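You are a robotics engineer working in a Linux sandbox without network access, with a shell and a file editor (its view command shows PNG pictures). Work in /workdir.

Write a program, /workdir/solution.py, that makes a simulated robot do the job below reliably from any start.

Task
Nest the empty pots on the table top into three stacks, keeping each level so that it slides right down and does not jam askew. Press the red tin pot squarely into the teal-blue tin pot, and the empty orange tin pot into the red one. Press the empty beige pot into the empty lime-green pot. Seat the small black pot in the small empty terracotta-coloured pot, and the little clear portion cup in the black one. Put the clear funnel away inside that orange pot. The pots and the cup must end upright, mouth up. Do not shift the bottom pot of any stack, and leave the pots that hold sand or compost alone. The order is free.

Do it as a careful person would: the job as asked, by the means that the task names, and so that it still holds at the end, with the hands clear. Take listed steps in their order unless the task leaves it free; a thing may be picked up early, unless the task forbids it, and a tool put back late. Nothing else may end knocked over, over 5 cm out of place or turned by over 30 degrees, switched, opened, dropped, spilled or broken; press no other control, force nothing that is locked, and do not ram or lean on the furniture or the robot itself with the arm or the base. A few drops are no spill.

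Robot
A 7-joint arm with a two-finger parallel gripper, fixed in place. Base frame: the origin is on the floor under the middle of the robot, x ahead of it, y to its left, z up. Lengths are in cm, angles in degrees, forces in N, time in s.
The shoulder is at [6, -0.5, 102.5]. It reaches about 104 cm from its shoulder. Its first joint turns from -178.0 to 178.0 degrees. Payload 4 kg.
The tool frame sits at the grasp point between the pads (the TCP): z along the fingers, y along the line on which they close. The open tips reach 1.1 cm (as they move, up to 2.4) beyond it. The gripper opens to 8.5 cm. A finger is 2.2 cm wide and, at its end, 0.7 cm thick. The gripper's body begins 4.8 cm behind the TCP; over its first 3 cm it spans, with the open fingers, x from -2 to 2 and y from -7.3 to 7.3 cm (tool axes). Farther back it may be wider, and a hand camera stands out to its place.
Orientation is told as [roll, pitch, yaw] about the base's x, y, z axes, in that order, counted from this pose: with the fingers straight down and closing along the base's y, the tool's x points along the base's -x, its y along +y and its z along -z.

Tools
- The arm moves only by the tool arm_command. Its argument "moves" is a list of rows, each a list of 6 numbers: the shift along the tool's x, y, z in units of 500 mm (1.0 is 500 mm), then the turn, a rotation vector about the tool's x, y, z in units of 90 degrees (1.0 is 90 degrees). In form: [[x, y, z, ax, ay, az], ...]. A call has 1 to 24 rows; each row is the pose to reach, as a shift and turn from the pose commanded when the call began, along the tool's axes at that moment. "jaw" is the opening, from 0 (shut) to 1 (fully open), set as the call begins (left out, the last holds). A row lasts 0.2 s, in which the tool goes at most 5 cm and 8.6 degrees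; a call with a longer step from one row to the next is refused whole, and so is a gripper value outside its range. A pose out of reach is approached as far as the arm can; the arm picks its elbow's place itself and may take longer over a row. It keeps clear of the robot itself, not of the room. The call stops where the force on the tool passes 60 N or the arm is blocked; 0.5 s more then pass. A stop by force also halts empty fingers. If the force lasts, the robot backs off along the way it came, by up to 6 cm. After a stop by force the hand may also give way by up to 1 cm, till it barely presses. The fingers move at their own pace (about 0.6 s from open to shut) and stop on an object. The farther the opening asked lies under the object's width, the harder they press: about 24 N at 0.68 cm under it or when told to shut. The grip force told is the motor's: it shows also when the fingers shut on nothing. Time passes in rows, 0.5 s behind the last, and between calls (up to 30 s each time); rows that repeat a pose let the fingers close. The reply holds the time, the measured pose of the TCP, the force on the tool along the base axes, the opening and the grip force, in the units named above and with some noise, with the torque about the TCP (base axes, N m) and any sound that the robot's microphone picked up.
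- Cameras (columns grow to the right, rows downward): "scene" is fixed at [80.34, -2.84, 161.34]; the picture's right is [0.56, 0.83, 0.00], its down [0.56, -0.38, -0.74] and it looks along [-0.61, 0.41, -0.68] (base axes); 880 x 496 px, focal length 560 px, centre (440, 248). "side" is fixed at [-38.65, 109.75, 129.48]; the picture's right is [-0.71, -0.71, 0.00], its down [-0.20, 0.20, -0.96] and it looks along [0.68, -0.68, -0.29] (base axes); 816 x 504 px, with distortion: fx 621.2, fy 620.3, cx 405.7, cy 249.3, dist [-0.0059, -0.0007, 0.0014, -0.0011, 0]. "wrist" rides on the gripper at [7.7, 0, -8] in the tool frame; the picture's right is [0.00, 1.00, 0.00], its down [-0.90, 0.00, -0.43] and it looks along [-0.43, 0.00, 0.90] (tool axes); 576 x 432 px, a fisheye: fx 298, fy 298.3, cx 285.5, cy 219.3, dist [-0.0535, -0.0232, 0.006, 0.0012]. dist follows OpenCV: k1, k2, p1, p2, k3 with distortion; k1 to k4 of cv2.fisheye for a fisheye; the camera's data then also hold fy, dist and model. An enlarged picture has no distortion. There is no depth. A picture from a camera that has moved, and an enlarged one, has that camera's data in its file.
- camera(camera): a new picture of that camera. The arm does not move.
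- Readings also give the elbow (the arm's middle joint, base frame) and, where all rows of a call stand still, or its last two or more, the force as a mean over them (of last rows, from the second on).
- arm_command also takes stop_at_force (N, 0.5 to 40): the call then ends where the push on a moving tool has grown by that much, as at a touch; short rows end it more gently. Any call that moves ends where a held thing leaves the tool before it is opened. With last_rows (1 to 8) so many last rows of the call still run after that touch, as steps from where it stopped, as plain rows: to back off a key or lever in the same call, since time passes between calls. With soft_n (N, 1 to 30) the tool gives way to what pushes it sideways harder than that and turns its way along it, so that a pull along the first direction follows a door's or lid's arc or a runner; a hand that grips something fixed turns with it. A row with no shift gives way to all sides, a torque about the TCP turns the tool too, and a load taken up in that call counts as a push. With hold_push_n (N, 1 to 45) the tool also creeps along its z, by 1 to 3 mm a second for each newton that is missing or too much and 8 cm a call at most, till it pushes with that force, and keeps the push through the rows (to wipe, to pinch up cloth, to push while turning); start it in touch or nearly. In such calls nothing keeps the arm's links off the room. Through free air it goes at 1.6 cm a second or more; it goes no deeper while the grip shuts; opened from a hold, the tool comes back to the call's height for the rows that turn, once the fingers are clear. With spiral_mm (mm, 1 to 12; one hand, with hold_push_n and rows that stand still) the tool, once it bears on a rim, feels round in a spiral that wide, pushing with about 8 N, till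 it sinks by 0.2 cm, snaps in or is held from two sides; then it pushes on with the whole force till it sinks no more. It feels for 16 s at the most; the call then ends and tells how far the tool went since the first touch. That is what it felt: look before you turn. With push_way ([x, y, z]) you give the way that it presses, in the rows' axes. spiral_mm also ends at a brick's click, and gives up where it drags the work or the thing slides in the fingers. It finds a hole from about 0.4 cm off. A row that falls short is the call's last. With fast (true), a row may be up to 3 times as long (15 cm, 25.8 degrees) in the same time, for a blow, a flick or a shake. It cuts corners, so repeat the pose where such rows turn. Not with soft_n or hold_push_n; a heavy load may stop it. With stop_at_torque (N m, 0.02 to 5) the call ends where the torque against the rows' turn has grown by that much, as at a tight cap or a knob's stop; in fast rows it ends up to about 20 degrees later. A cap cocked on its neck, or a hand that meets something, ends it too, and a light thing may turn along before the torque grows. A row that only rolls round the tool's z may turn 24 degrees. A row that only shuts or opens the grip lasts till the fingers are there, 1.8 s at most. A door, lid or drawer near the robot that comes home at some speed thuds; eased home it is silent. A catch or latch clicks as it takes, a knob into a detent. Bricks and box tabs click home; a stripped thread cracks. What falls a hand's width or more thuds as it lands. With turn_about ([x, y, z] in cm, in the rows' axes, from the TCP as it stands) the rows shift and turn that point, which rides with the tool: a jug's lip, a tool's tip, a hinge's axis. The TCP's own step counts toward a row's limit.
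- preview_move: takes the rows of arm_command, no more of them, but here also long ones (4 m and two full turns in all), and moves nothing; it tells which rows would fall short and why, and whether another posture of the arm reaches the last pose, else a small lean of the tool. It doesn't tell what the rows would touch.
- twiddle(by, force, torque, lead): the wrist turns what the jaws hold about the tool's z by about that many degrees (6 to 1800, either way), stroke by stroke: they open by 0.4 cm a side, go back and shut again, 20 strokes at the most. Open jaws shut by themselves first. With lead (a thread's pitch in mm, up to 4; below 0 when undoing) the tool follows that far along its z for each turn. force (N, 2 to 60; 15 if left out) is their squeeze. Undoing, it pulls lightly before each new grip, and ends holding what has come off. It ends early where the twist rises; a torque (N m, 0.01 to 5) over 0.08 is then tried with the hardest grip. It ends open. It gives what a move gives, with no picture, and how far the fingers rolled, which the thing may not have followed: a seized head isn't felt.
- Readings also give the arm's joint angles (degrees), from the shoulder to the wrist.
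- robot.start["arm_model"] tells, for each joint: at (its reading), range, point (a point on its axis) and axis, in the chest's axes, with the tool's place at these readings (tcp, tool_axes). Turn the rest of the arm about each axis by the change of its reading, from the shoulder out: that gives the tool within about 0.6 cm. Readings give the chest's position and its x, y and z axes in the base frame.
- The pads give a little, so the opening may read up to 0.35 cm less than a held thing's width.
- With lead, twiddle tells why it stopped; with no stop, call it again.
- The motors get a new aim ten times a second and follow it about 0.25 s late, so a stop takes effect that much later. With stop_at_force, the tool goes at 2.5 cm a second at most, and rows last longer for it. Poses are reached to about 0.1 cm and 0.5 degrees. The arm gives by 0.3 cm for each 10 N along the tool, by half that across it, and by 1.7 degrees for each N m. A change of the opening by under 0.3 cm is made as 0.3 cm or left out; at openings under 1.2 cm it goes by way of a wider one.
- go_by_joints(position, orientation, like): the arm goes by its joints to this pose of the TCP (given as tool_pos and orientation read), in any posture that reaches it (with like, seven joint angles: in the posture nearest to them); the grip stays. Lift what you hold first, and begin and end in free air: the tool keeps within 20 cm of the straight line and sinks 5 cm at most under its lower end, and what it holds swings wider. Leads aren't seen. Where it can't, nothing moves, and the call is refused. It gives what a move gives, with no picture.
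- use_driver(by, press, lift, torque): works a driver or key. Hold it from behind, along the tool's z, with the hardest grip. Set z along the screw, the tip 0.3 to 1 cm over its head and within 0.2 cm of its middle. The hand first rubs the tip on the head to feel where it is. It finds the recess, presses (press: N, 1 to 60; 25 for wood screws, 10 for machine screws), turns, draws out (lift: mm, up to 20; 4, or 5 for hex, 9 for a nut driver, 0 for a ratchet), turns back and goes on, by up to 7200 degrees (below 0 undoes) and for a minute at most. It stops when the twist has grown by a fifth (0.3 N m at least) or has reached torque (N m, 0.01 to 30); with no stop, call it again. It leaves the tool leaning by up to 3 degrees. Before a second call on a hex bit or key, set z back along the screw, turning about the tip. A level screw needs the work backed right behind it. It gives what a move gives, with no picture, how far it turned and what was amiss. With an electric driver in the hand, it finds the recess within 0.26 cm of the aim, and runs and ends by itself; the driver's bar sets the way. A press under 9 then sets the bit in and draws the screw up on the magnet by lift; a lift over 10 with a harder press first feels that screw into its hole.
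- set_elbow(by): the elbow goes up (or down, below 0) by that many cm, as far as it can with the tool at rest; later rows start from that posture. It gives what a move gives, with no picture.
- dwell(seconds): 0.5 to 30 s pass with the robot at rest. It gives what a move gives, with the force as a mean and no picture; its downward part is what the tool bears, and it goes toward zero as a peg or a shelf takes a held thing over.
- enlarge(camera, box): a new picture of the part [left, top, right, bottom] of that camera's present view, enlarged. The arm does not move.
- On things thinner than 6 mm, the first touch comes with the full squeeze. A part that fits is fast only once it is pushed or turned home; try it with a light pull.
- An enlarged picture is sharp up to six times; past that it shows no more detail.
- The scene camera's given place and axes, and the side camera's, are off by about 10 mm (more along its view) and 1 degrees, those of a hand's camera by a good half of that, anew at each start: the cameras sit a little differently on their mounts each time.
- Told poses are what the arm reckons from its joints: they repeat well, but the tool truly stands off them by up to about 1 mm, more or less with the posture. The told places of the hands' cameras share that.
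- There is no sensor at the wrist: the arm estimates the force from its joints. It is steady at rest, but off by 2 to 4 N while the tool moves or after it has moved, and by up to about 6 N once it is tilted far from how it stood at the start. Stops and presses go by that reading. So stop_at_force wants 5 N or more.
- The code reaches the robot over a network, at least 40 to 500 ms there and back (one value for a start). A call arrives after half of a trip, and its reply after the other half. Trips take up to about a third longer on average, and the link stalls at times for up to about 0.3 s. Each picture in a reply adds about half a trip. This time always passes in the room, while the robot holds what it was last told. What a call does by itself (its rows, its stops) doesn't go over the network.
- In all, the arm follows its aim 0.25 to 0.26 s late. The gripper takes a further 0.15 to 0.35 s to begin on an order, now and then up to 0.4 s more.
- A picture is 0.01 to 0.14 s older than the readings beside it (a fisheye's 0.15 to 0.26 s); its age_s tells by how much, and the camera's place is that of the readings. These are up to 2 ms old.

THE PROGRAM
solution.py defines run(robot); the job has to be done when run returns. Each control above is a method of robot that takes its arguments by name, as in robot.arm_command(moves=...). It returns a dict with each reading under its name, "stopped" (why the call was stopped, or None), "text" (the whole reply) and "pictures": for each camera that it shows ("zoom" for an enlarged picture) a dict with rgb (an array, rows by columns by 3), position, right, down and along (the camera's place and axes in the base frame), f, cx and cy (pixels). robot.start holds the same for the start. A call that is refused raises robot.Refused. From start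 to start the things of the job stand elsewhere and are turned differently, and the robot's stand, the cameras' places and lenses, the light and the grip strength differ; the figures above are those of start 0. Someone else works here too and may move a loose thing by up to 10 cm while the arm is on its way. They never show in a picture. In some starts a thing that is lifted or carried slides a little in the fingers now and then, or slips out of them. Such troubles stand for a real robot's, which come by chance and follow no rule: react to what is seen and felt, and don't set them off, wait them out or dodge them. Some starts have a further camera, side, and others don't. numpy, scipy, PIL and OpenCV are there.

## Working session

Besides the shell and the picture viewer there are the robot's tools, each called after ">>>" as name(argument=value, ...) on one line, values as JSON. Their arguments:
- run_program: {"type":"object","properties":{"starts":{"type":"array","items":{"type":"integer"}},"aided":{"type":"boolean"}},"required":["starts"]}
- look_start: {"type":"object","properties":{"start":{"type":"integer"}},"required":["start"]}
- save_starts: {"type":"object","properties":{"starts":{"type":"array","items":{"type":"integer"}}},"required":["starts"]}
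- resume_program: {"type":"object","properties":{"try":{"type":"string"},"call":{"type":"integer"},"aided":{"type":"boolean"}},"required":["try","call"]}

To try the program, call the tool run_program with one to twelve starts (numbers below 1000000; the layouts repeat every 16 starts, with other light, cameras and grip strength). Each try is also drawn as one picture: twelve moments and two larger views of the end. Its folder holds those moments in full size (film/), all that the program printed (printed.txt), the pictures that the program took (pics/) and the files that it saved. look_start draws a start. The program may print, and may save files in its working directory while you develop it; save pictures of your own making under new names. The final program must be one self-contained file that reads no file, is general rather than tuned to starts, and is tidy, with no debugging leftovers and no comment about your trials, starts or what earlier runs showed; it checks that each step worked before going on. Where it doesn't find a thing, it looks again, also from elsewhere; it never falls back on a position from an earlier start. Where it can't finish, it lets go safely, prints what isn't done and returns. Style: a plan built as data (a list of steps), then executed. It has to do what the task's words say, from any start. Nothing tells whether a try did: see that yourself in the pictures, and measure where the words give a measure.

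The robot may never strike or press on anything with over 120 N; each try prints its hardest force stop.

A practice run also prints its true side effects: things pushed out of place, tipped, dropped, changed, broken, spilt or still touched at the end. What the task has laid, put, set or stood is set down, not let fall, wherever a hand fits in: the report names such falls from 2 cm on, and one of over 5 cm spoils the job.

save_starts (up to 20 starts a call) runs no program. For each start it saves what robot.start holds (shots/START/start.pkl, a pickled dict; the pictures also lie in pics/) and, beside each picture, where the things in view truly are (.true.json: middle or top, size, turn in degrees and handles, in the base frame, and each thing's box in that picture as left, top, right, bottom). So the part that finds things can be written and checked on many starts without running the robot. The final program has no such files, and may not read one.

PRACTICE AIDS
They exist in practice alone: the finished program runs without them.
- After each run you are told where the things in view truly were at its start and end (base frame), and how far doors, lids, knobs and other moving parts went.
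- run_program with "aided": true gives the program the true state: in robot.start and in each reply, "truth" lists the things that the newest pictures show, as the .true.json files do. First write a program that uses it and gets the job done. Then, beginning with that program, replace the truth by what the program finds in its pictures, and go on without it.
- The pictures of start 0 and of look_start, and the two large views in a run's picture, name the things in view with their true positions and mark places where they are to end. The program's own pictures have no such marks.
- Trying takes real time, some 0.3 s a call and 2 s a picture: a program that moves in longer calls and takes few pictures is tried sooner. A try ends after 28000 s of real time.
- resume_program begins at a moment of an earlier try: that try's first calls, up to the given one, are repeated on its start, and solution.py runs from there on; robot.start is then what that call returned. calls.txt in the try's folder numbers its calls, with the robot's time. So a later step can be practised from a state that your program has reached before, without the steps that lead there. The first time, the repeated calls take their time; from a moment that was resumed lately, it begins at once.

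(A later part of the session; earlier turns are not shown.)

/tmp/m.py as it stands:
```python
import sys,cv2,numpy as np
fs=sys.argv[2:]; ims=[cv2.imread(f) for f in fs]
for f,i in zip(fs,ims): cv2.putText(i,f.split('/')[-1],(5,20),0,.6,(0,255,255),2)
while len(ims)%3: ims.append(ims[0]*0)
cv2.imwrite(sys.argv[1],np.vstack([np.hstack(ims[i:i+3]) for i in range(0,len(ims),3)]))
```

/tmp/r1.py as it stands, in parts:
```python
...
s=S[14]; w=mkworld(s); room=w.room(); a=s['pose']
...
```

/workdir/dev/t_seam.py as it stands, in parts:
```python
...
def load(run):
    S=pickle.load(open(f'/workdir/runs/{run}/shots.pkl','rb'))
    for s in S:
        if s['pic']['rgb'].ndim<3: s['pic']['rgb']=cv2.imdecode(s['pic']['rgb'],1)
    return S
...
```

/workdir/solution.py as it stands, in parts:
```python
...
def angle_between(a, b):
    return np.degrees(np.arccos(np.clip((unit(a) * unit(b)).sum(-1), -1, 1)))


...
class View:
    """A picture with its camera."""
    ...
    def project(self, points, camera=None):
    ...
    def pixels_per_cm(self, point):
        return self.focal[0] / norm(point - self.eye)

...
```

```bash
cd /workdir && ls runs/064_start2020/pics/*wrist.png | sed -n 24,46p | xargs -n1 basename | tr '\n' ' '; python3 /tmp/m.py v/f2020.png $(ls runs/064_start2020/pics/*wrist.png | sed -n 26,40p); python3 -c "
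import cv2; i=cv2.imread('v/f2020.png'); cv2.imwrite('v/f2020.png',cv2.resize(i,None,fx=.65,fy=.65,interpolation=cv2.INTER_AREA))"; sed -n 92,150p runs/064_start2020/calls.txt | tr '\n' ';'
```

```text
118_wrist.png 123_wrist.png 127_wrist.png 132_wrist.png 140_wrist.png 143_wrist.png 147_wrist.png 151_wrist.png 156_wrist.png 164_wrist.png 167_wrist.png 170_wrist.png 175_wrist.png 179_wrist.png 184_wrist.png 188_wrist.png 202_wrist.png 205_wrist.png 210_wrist.png 214_wrist.png 218_wrist.png 222_wrist.png 234_wrist.png 92 190.7 s camera;93 196.0 s arm_command;94 197.2 s arm_command;95 198.6 s dwell;96 198.9 s camera;97 201.2 s arm_command;98 204.8 s arm_command;99 206.1 s dwell;100 206.5 s camera;101 208.0 s arm_command;102 210.8 s arm_command;103 212.2 s dwell;104 212.5 s camera;105 214.8 s arm_command;106 216.3 s arm_command;107 218.2 s dwell;108 220.2 s arm_command;109 223.4 s arm_command;110 224.7 s dwell;111 225.0 s camera;112 229.8 s arm_command;113 231.1 s dwell;114 231.5 s camera;115 236.6 s arm_command;116 237.9 s dwell;117 238.3 s camera;118 240.6 s arm_command;119 243.2 s arm_command;120 244.5 s dwell;121 244.8 s camera;122 246.3 s arm_command;123 249.2 s arm_command;124 250.6 s dwell;125 250.9 s camera;126 253.4 s arm_command;127 255.3 s arm_command;128 257.1 s dwell;129 259.1 s arm_command;130 262.2 s arm_command;131 263.5 s dwell;132 263.9 s camera;133 268.7 s arm_command;134 270.0 s dwell;135 270.4 s camera;136 275.8 s arm_command;137 277.1 s dwell;138 277.5 s camera;139 279.6 s arm_command;140 282.8 s arm_command;141 284.1 s dwell;142 284.5 s camera;143 286.0 s arm_command;144 288.8 s arm_command;145 290.1 s dwell;146 290.5 s camera;147 292.8 s arm_command;148 295.2 s arm_command;149 296.5 s dwell;150 296.9 s camera;
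```

View /workdir/v/f2020.png

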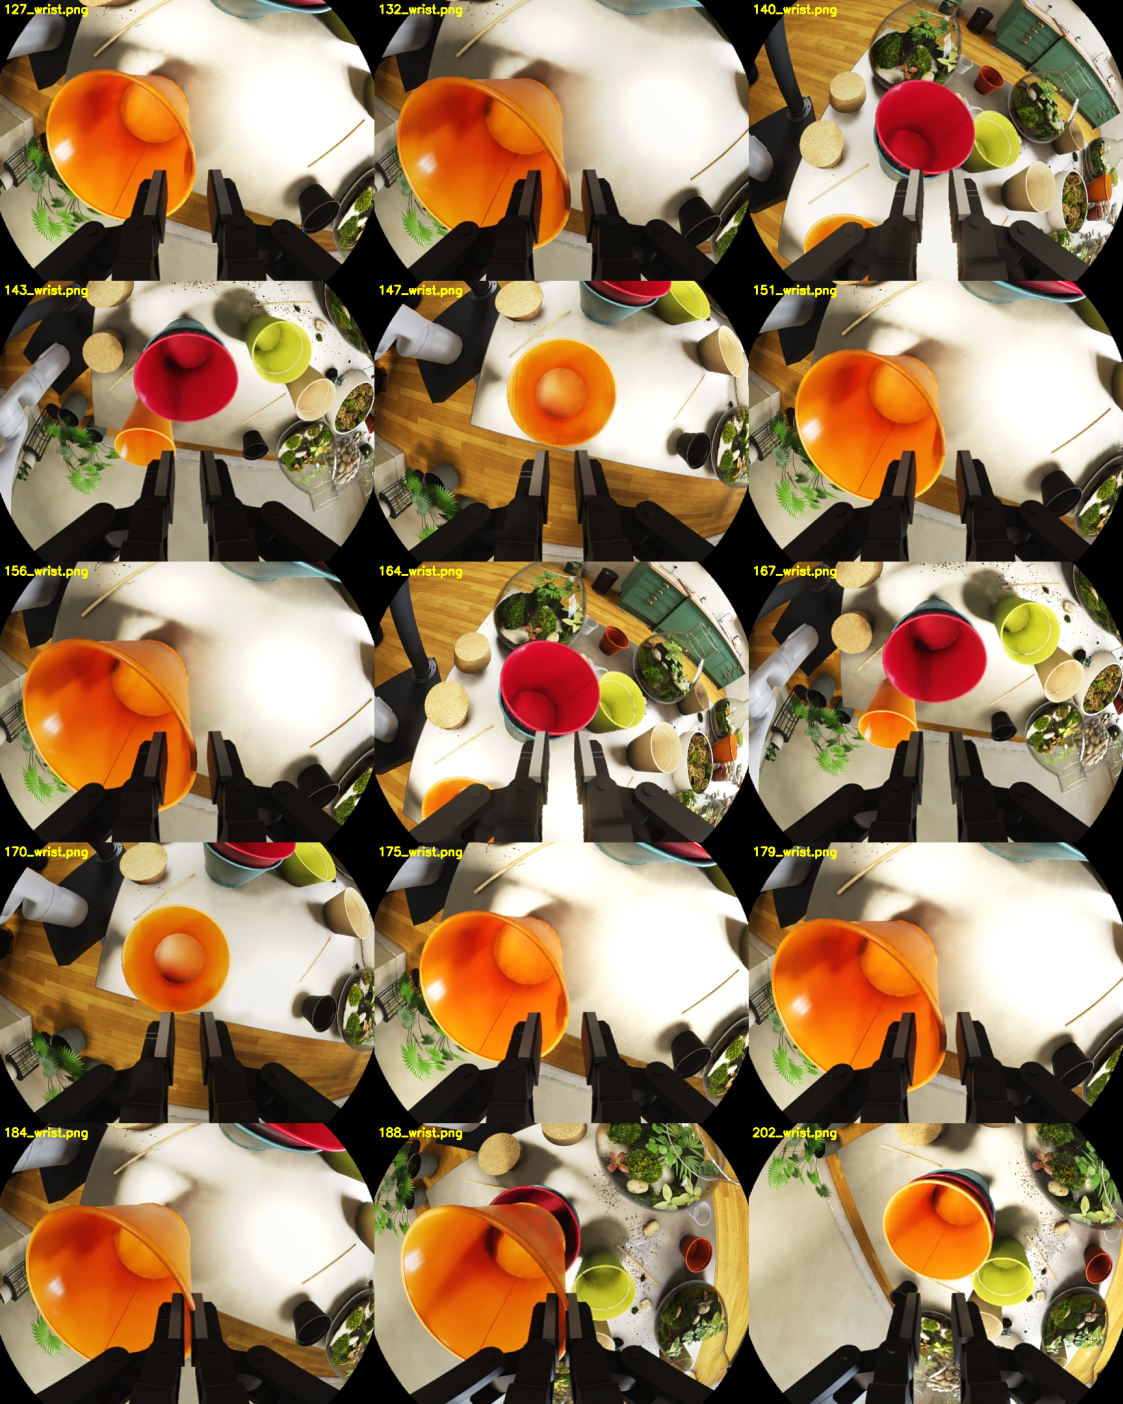

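>>> run_program(starts=[2024,2025,2026,2027,2028,2029])

```text
start 2024: the program ran to its end; ended at 735 s after 307 calls; force stops 0; side effects: none; picture: runs/065_start2024/film.png
truly, at the start (base frame, cm): tin plant pot middle [51.0, 41.9, 91.7], turned -25.0 degrees; tin plant pot middle [29.7, 36.8, 91.6], turned 135.0 degrees; tin plant pot middle [43.0, 19.4, 91.6], turned 147.0 degrees; fibre plant pot middle [49.9, 58.2, 90.3], turned 135.0 degrees; fibre plant pot middle [35.4, 52.3, 90.5], turned 135.0 degrees; spare nursery pot middle [65.1, 39.6, 88.1], turned 135.0 degrees; spare nursery pot middle [16.4, 73.1, 88.1], turned -73.0 degrees; portion cup middle [11.3, 65.1, 87.1], turned 135.0 degrees; funnel middle [24.4, 58.2, 86.6], turned 100.0 degrees; pebble middle [16.0, 48.8, 90.9], turned -57.0 degrees; cork stopper middle [10.8, 31.5, 87.2], turned 135.0 degrees; cork stopper middle [21.3, 22.7, 87.2], turned -175.0 degrees; terrarium middle [7.9, 48.9, 98.5], turned 135.0 degrees; pebble middle [6.9, 51.5, 91.0], turned -176.0 degrees; planting stick middle [28.9, 22.6, 85.2], turned 99.0 degrees; pebble middle [21.3, 57.1, 85.9], turned 173.0 degrees
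truly, at the end (base frame, cm): tin plant pot middle [29.2, 36.7, 95.4], turned -68.0 degrees; tin plant pot middle [29.3, 36.7, 91.6], turned 137.0 degrees; tin plant pot middle [29.2, 36.8, 97.6], turned 163.0 degrees; fibre plant pot middle [35.4, 52.4, 92.5], turned 57.0 degrees; fibre plant pot middle [35.4, 52.4, 90.5], turned 134.0 degrees; spare nursery pot middle [16.5, 73.3, 90.5], turned -148.0 degrees; spare nursery pot middle [16.5, 73.3, 88.1], turned -73.0 degrees; portion cup middle [16.4, 72.9, 89.9], turned 28.0 degrees; funnel middle [29.1, 36.8, 95.4], turned -66.0 degrees; cork stopper middle [21.3, 22.7, 87.2], turned -175.0 degrees; planting stick middle [28.9, 22.6, 85.2], turned 99.0 degrees; cork stopper middle [10.8, 31.5, 87.2], turned 135.0 degrees; pebble middle [16.0, 48.8, 90.9], turned -57.0 degrees; terrarium middle [7.9, 48.9, 98.5], turned 135.0 degrees; pebble middle [6.9, 51.5, 91.0], turned -176.0 degrees
All steps are done.

start 2025: the program ran to its end; ended at 581 s after 300 calls; force stops 0; side effects: none; picture: runs/065_start2025/film.png
truly, at the start (base frame, cm): tin plant pot middle [54.5, 38.4, 91.7], turned -25.0 degrees; tin plant pot middle [33.2, 33.2, 91.6], turned 135.0 degrees; tin plant pot middle [47.5, 17.5, 91.6], turned -37.0 degrees; fibre plant pot middle [53.4, 54.7, 90.3], turned 135.0 degrees; fibre plant pot middle [38.9, 48.8, 90.5], turned 135.0 degrees; spare nursery pot middle [68.6, 36.1, 88.1], turned 135.0 degrees; spare nursery pot middle [20.0, 68.4, 88.1], turned 133.0 degrees; portion cup middle [14.8, 61.5, 87.1], turned 135.0 degrees; funnel middle [28.0, 54.7, 86.6], turned 100.0 degrees; cork stopper middle [24.8, 19.1, 87.2], turned -175.0 degrees; planting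 stick middle [32.4, 19.1, 85.2], turned 99.0 degrees; pebble middle [19.5, 45.2, 90.9], turned -57.0 degrees; cork stopper middle [14.4, 27.9, 87.2], turned 135.0 degrees; terrarium middle [11.4, 45.4, 98.5], turned 135.0 degrees; pebble middle [10.4, 48.0, 91.0], turned -176.0 degrees; pebble middle [24.8, 53.6, 85.9], turned 173.0 degrees
truly, at the end (base frame, cm): tin plant pot middle [33.6, 33.3, 95.4], turned -22.0 degrees; tin plant pot middle [33.6, 33.2, 91.6], turned 134.0 degrees; tin plant pot middle [33.7, 33.3, 97.7], turned -148.0 degrees; fibre plant pot middle [38.8, 48.6, 92.6], turned 57.0 degrees; fibre plant pot middle [38.8, 48.6, 90.5], turned 135.0 degrees; spare nursery pot middle [19.9, 68.5, 90.3], turned 163.0 degrees; spare nursery pot middle [19.9, 68.4, 88.1], turned 133.0 degrees; portion cup middle [19.8, 68.3, 89.7], turned 7.0 degrees; funnel middle [33.8, 33.3, 95.4], turned -55.0 degrees; pebble middle [19.5, 45.2, 90.9], turned -57.0 degrees; cork stopper middle [24.8, 19.1, 87.2], turned -175.0 degrees; cork stopper middle [14.4, 27.9, 87.2], turned 135.0 degrees; terrarium middle [11.4, 45.4, 98.5], turned 135.0 degrees; planting stick middle [32.4, 19.1, 85.2], turned 99.0 degrees; pebble middle [10.4, 48.0, 91.0], turned -176.0 degrees; pebble middle [24.8, 53.6, 85.9], turned 173.0 degrees
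All steps are done.

start 2026: the program ran to its end; ended at 699 s after 310 calls; force stops 0; side effects: none; picture: runs/065_start2026/film.png
truly, at the start (base frame, cm): tin plant pot middle [47.5, 38.4, 91.7], turned -25.0 degrees; tin plant pot middle [26.2, 33.2, 91.6], turned 135.0 degrees; tin plant pot middle [42.2, 16.1, 91.6], turned -148.0 degrees; fibre plant pot middle [46.4, 54.7, 90.3], turned 135.0 degrees; fibre plant pot middle [31.8, 48.8, 90.5], turned 135.0 degrees; spare nursery pot middle [61.9, 32.8, 88.1], turned -129.0 degrees; spare nursery pot middle [13.9, 68.4, 88.1], turned 77.0 degrees; portion cup middle [7.8, 61.5, 87.1], turned 135.0 degrees; funnel middle [20.9, 54.7, 86.6], turned 100.0 degrees; planting stick middle [25.3, 19.1, 85.2], turned 99.0 degrees; cork stopper middle [17.8, 19.1, 87.2], turned -175.0 degrees; planting stick middle [52.2, 42.7, 85.2], turned 105.0 degrees
truly, at the end (base frame, cm): tin plant pot middle [26.0, 33.6, 95.4], turned -70.0 degrees; tin plant pot middle [26.0, 33.5, 91.6], turned 136.0 degrees; tin plant pot middle [26.0, 33.6, 97.9], turned -143.0 degrees; fibre plant pot middle [31.7, 48.8, 92.5], turned 34.0 degrees; fibre plant pot middle [31.7, 48.8, 90.5], turned 137.0 degrees; spare nursery pot middle [13.7, 68.5, 90.2], turned -76.0 degrees; spare nursery pot middle [13.7, 68.5, 88.1], turned 75.0 degrees; portion cup middle [13.5, 68.8, 89.6], turned -27.0 degrees; funnel middle [26.0, 33.7, 95.6], turned -78.0 degrees; cork stopper middle [17.8, 19.1, 87.2], turned -175.0 degrees; planting stick middle [25.3, 19.1, 85.2], turned 99.0 degrees; pebble middle [12.5, 45.2, 90.9], turned -57.0 degrees; cork stopper middle [7.3, 27.9, 87.2], turned 135.0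 degrees; terrarium middle [4.3, 45.4, 98.5], turned 135.0 degrees; pebble middle [3.3, 48.0, 91.0], turned -176.0 degrees; pebble middle [17.7, 53.6, 85.9], turned 173.0 degrees
All steps are done.

start 2027: the program ran to its end; ended at 550 s after 290 calls; force stops 0; side effects: none; picture: runs/065_start2027/film.png
truly, at the start (base frame, cm): tin plant pot middle [51.0, 34.8, 91.7], turned -25.0 degrees; tin plant pot middle [29.7, 29.7, 91.6], turned 135.0 degrees; tin plant pot middle [43.3, 12.9, 91.6], turned -8.0 degrees; fibre plant pot middle [49.9, 51.1, 90.3], turned 135.0 degrees; fibre plant pot middle [35.4, 45.3, 90.5], turned 135.0 degrees; spare nursery pot middle [65.1, 32.5, 88.1], turned 135.0 degrees; spare nursery pot middle [18.4, 63.6, 88.1], turned 135.0 degrees; portion cup middle [11.3, 58.0, 87.1], turned 135.0 degrees; funnel middle [24.4, 51.2, 86.6], turned 100.0 degrees; terrarium middle [7.9, 41.9, 98.5], turned 135.0 degrees; pebble middle [6.9, 44.4, 91.0], turned -176.0 degrees; pebble middle [16.0, 41.7, 90.9], turned -57.0 degrees; cork stopper middle [10.8, 24.4, 87.2], turned 135.0 degrees; pebble middle [21.3, 50.1, 85.9], turned 173.0 degrees; cork stopper middle [21.3, 15.6, 87.2], turned -175.0 degrees; planting stick middle [30.3, 53.2, 85.2], turned 78.0 degrees
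truly, at the end (base frame, cm): tin plant pot middle [29.5, 29.9, 95.4], turned -71.0 degrees; tin plant pot middle [29.5, 29.8, 91.6], turned 137.0 degrees; tin plant pot middle [29.5, 29.9, 97.7], turned -20.0 degrees; fibre plant pot middle [35.5, 45.0, 92.7], turned -176.0 degrees; fibre plant pot middle [35.5, 45.0, 90.5], turned 135.0 degrees; spare nursery pot middle [18.4, 63.7, 90.3], turned 164.0 degrees; spare nursery pot middle [18.4, 63.7, 88.1], turned 135.0 degrees; portion cup middle [18.1, 63.8, 89.7], turned -80.0 degrees; funnel middle [29.8, 30.1, 95.5], turned -31.0 degrees; cork stopper middle [21.3, 15.6, 87.2], turned -175.0 degrees; planting stick middle [28.9, 15.6, 85.2], turned 99.0 degrees; pebble middle [16.0, 41.7, 90.9], turned -57.0 degrees; cork stopper middle [10.8, 24.4, 87.2], turned 135.0 degrees; terrarium middle [7.9, 41.9, 98.5], turned 135.0 degrees; pebble middle [6.9, 44.4, 91.0], turned -176.0 degrees; pebble middle [21.3, 50.1, 85.9], turned 173.0 degrees
All steps are done.

start 2028: the program ran to its end; ended at 589 s after 302 calls; force stops 0; side effects: none; picture: runs/065_start2028/film.png
truly, at the start (base frame, cm): tin plant pot middle [43.9, 41.9, 91.7], turned -25.0 degrees; tin plant pot middle [22.6, 36.8, 91.6], turned 135.0 degrees; tin plant pot middle [34.4, 27.4, 91.6], turned 38.0 degrees; fibre plant pot middle [42.8, 58.2, 90.3], turned 135.0 degrees; fibre plant pot middle [28.3, 52.3, 90.5], turned 135.0 degrees; spare nursery pot middle [58.0, 39.6, 88.1], turned 135.0 degrees; spare nursery pot middle [11.3, 70.7, 88.1], turned 135.0 degrees; portion cup middle [4.2, 65.1, 87.1], turned 135.0 degrees; funnel middle [17.4, 58.2, 86.6], turned 100.0 degrees; pebble middle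 [8.9, 48.8, 90.9], turned -57.0 degrees; cork stopper middle [3.8, 31.5, 87.2], turned 135.0 degrees; terrarium middle [0.8, 48.9, 98.5], turned 135.0 degrees; cork stopper middle [14.2, 22.7, 87.2], turned -175.0 degrees; pebble middle [-0.2, 51.5, 91.0], turned -176.0 degrees; planting stick middle [21.8, 22.6, 85.2], turned 99.0 degrees; pebble middle [14.2, 57.1, 85.9], turned 173.0 degrees
truly, at the end (base frame, cm): tin plant pot middle [22.9, 37.0, 95.4], turned -67.0 degrees; tin plant pot middle [22.8, 37.0, 91.6], turned 137.0 degrees; tin plant pot middle [22.9, 37.0, 97.7], turned -15.0 degrees; fibre plant pot middle [28.4, 52.3, 92.6], turned 57.0 degrees; fibre plant pot middle [28.4, 52.3, 90.5], turned 135.0 degrees; spare nursery pot middle [11.8, 70.9, 90.5], turned -122.0 degrees; spare nursery pot middle [11.8, 70.9, 88.1], turned 135.0 degrees; portion cup middle [11.8, 70.7, 89.9], turned -1.0 degrees; funnel middle [23.2, 37.0, 95.4], turned -62.0 degrees; pebble middle [8.9, 48.8, 90.9], turned -57.0 degrees; cork stopper middle [14.2, 22.7, 87.2], turned -175.0 degrees; cork stopper middle [3.8, 31.5, 87.2], turned 135.0 degrees; terrarium middle [0.8, 48.9, 98.5], turned 135.0 degrees; planting stick middle [21.8, 22.6, 85.2], turned 99.0 degrees; pebble middle [-0.2, 51.5, 91.0], turned -176.0 degrees; pebble middle [14.2, 57.1, 85.9], turned 173.0 degrees
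All steps are done.

start 2029: the program ran to its end; ended at 637 s after 307 calls; force stops 0; side effects: none; picture: runs/065_start2029/film.png
truly, at the start (base frame, cm): tin plant pot middle [51.0, 34.8, 91.7], turned -25.0 degrees; tin plant pot middle [29.7, 29.7, 91.6], turned 135.0 degrees; tin plant pot middle [44.3, 13.8, 91.6], turned 66.0 degrees; fibre plant pot middle [49.9, 51.1, 90.3], turned 135.0 degrees; fibre plant pot middle [35.4, 45.3, 90.5], turned 135.0 degrees; spare nursery pot middle [64.1, 27.2, 88.1], turned -28.0 degrees; spare nursery pot middle [16.3, 65.3, 88.1], turned 54.0 degrees; portion cup middle [11.3, 58.0, 87.1], turned 135.0 degrees; funnel middle [24.4, 51.2, 86.6], turned 100.0 degrees; pebble middle [6.9, 44.4, 91.0], turned -176.0 degrees; terrarium middle [7.9, 41.9, 98.5], turned 135.0 degrees; pebble middle [16.0, 41.7, 90.9], turned -57.0 degrees; cork stopper middle [10.8, 24.4, 87.2], turned 135.0 degrees; pebble middle [21.3, 50.1, 85.9], turned 173.0 degrees; cork stopper middle [21.3, 15.6, 87.2], turned -175.0 degrees
truly, at the end (base frame, cm): tin plant pot middle [29.5, 29.9, 95.4], turned -72.0 degrees; tin plant pot middle [29.5, 29.9, 91.6], turned 135.0 degrees; tin plant pot middle [29.5, 29.9, 97.6], turned 58.0 degrees; fibre plant pot middle [35.3, 45.2, 92.5], turned 57.0 degrees; fibre plant pot middle [35.3, 45.2, 90.5], turned 134.0 degrees; spare nursery pot middle [16.3, 65.2, 90.3], turned -1.0 degrees; spare nursery pot middle [16.3, 65.2, 88.1], turned 55.0 degrees; portion cup middle [16.2, 65.2, 89.7], turned -102.0 degrees; funnel middle [29.5, 30.1, 95.4], turned -67.0 degrees; pebble middle [16.0, 41.7, 90.9], turned -57.0 degrees; terrarium middle [7.9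, 41.9, 98.5], turned 135.0 degrees; cork stopper middle [10.8, 24.4, 87.2], turned 135.0 degrees; cork stopper middle [21.3, 15.6, 87.2], turned -175.0 degrees; pebble middle [6.9, 44.4, 91.0], turned -176.0 degrees; planting stick middle [28.9, 15.6, 85.2], turned 99.0 degrees; pebble middle [21.3, 50.1, 85.9], turned 173.0 degrees
All steps are done.
```

```bash
cd /workdir && md5sum solution.py runs/063_start2012/solution.py runs/065_start2029/solution.py && grep -c "truth\|open(\|pickle" solution.py; python3 - <<'E'
import glob,json,cv2,numpy as np,sys
sys.path.insert(0,'/workdir')
import solution as s
cup={2012:(11.3,70.8),2013:(16.2,65.5),2014:(17.8,63.8),2015:(58,42.2),2016:(11.4,76.5),2017:(14.9,67.3),2018:(12.5,69.6),2019:(14.9,67.4),2020:(12.4,68.8),2021:(11.3,70.3),2022:(18.2,63.6),2023:(15.3,65.9),2024:(16.4,72.9),2025:(19.8,68.3),2026:(13.5,68.8),2027:(18.1,63.8),2028:(11.8,70.7),2029:(16.2,65.2)}
tiles=[]
for k,xy in cup.items():
    d=glob.glob(f'runs/06[345]_start{k}')[0]; P=np.array([*xy,92.]); best=None
    fs=sorted(glob.glob(d+'/pics/*_wrist.json'))
    for f in fs[-30:]:
        j=json.load(open(f)); e=np.array(j['position'])
        if np.linalg.norm(e-P)<42 and s.angle_between(P-e,np.array(j['along']))<11 and s.angle_between(e-P,s.UP)<40: best=(f,j)
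    f,j=best; im=cv2.imread(f.replace('.json','.png')); v=s.View({**j,'rgb':im}); u=v.project(P); r=int(v.pixels_per_cm(P)*5.5)
    t=cv2.resize(cv2.getRectSubPix(im,(2*r,2*r),tuple(map(float,u))),(200,200),interpolation=cv2.INTER_CUBIC); cv2.putText(t,str(k),(3,15),0,.5,(0,0,255),2); tiles.append(t)
cv2.imwrite('v/cups.png',np.vstack([np.hstack(tiles[i:i+6]) for i in (0,6,12)]))
E
rm -rf __pycache__
```

```text
442d5d390573bf8e98ac70fc82af2555  solution.py
442d5d390573bf8e98ac70fc82af2555  runs/063_start2012/solution.py
442d5d390573bf8e98ac70fc82af2555  runs/065_start2029/solution.py
0
```

View /workdir/v/cups.png

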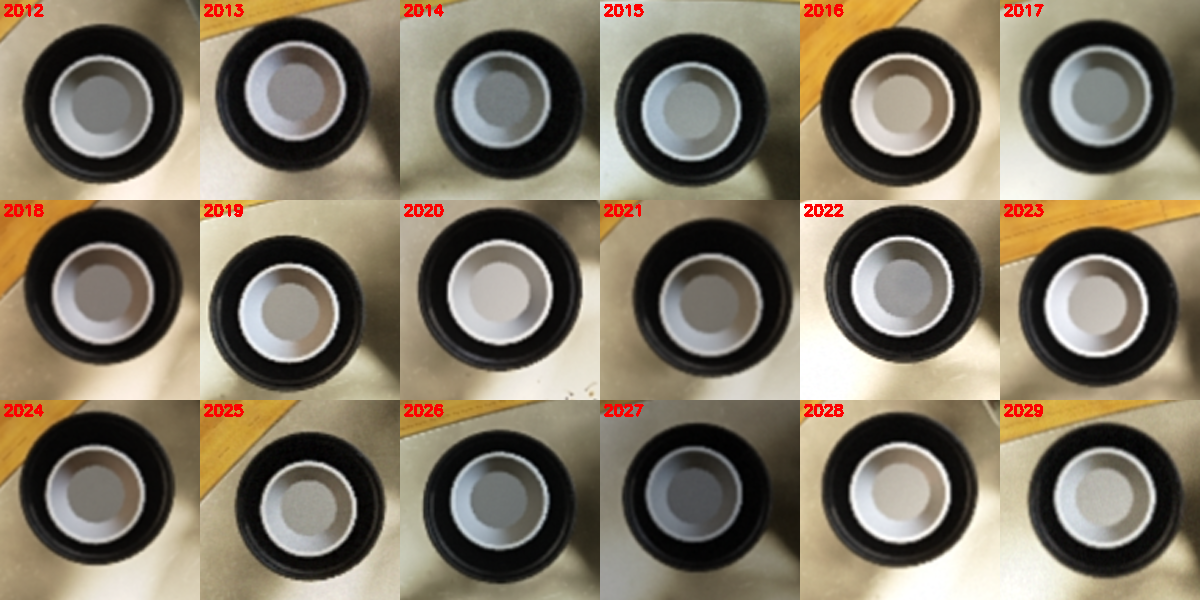

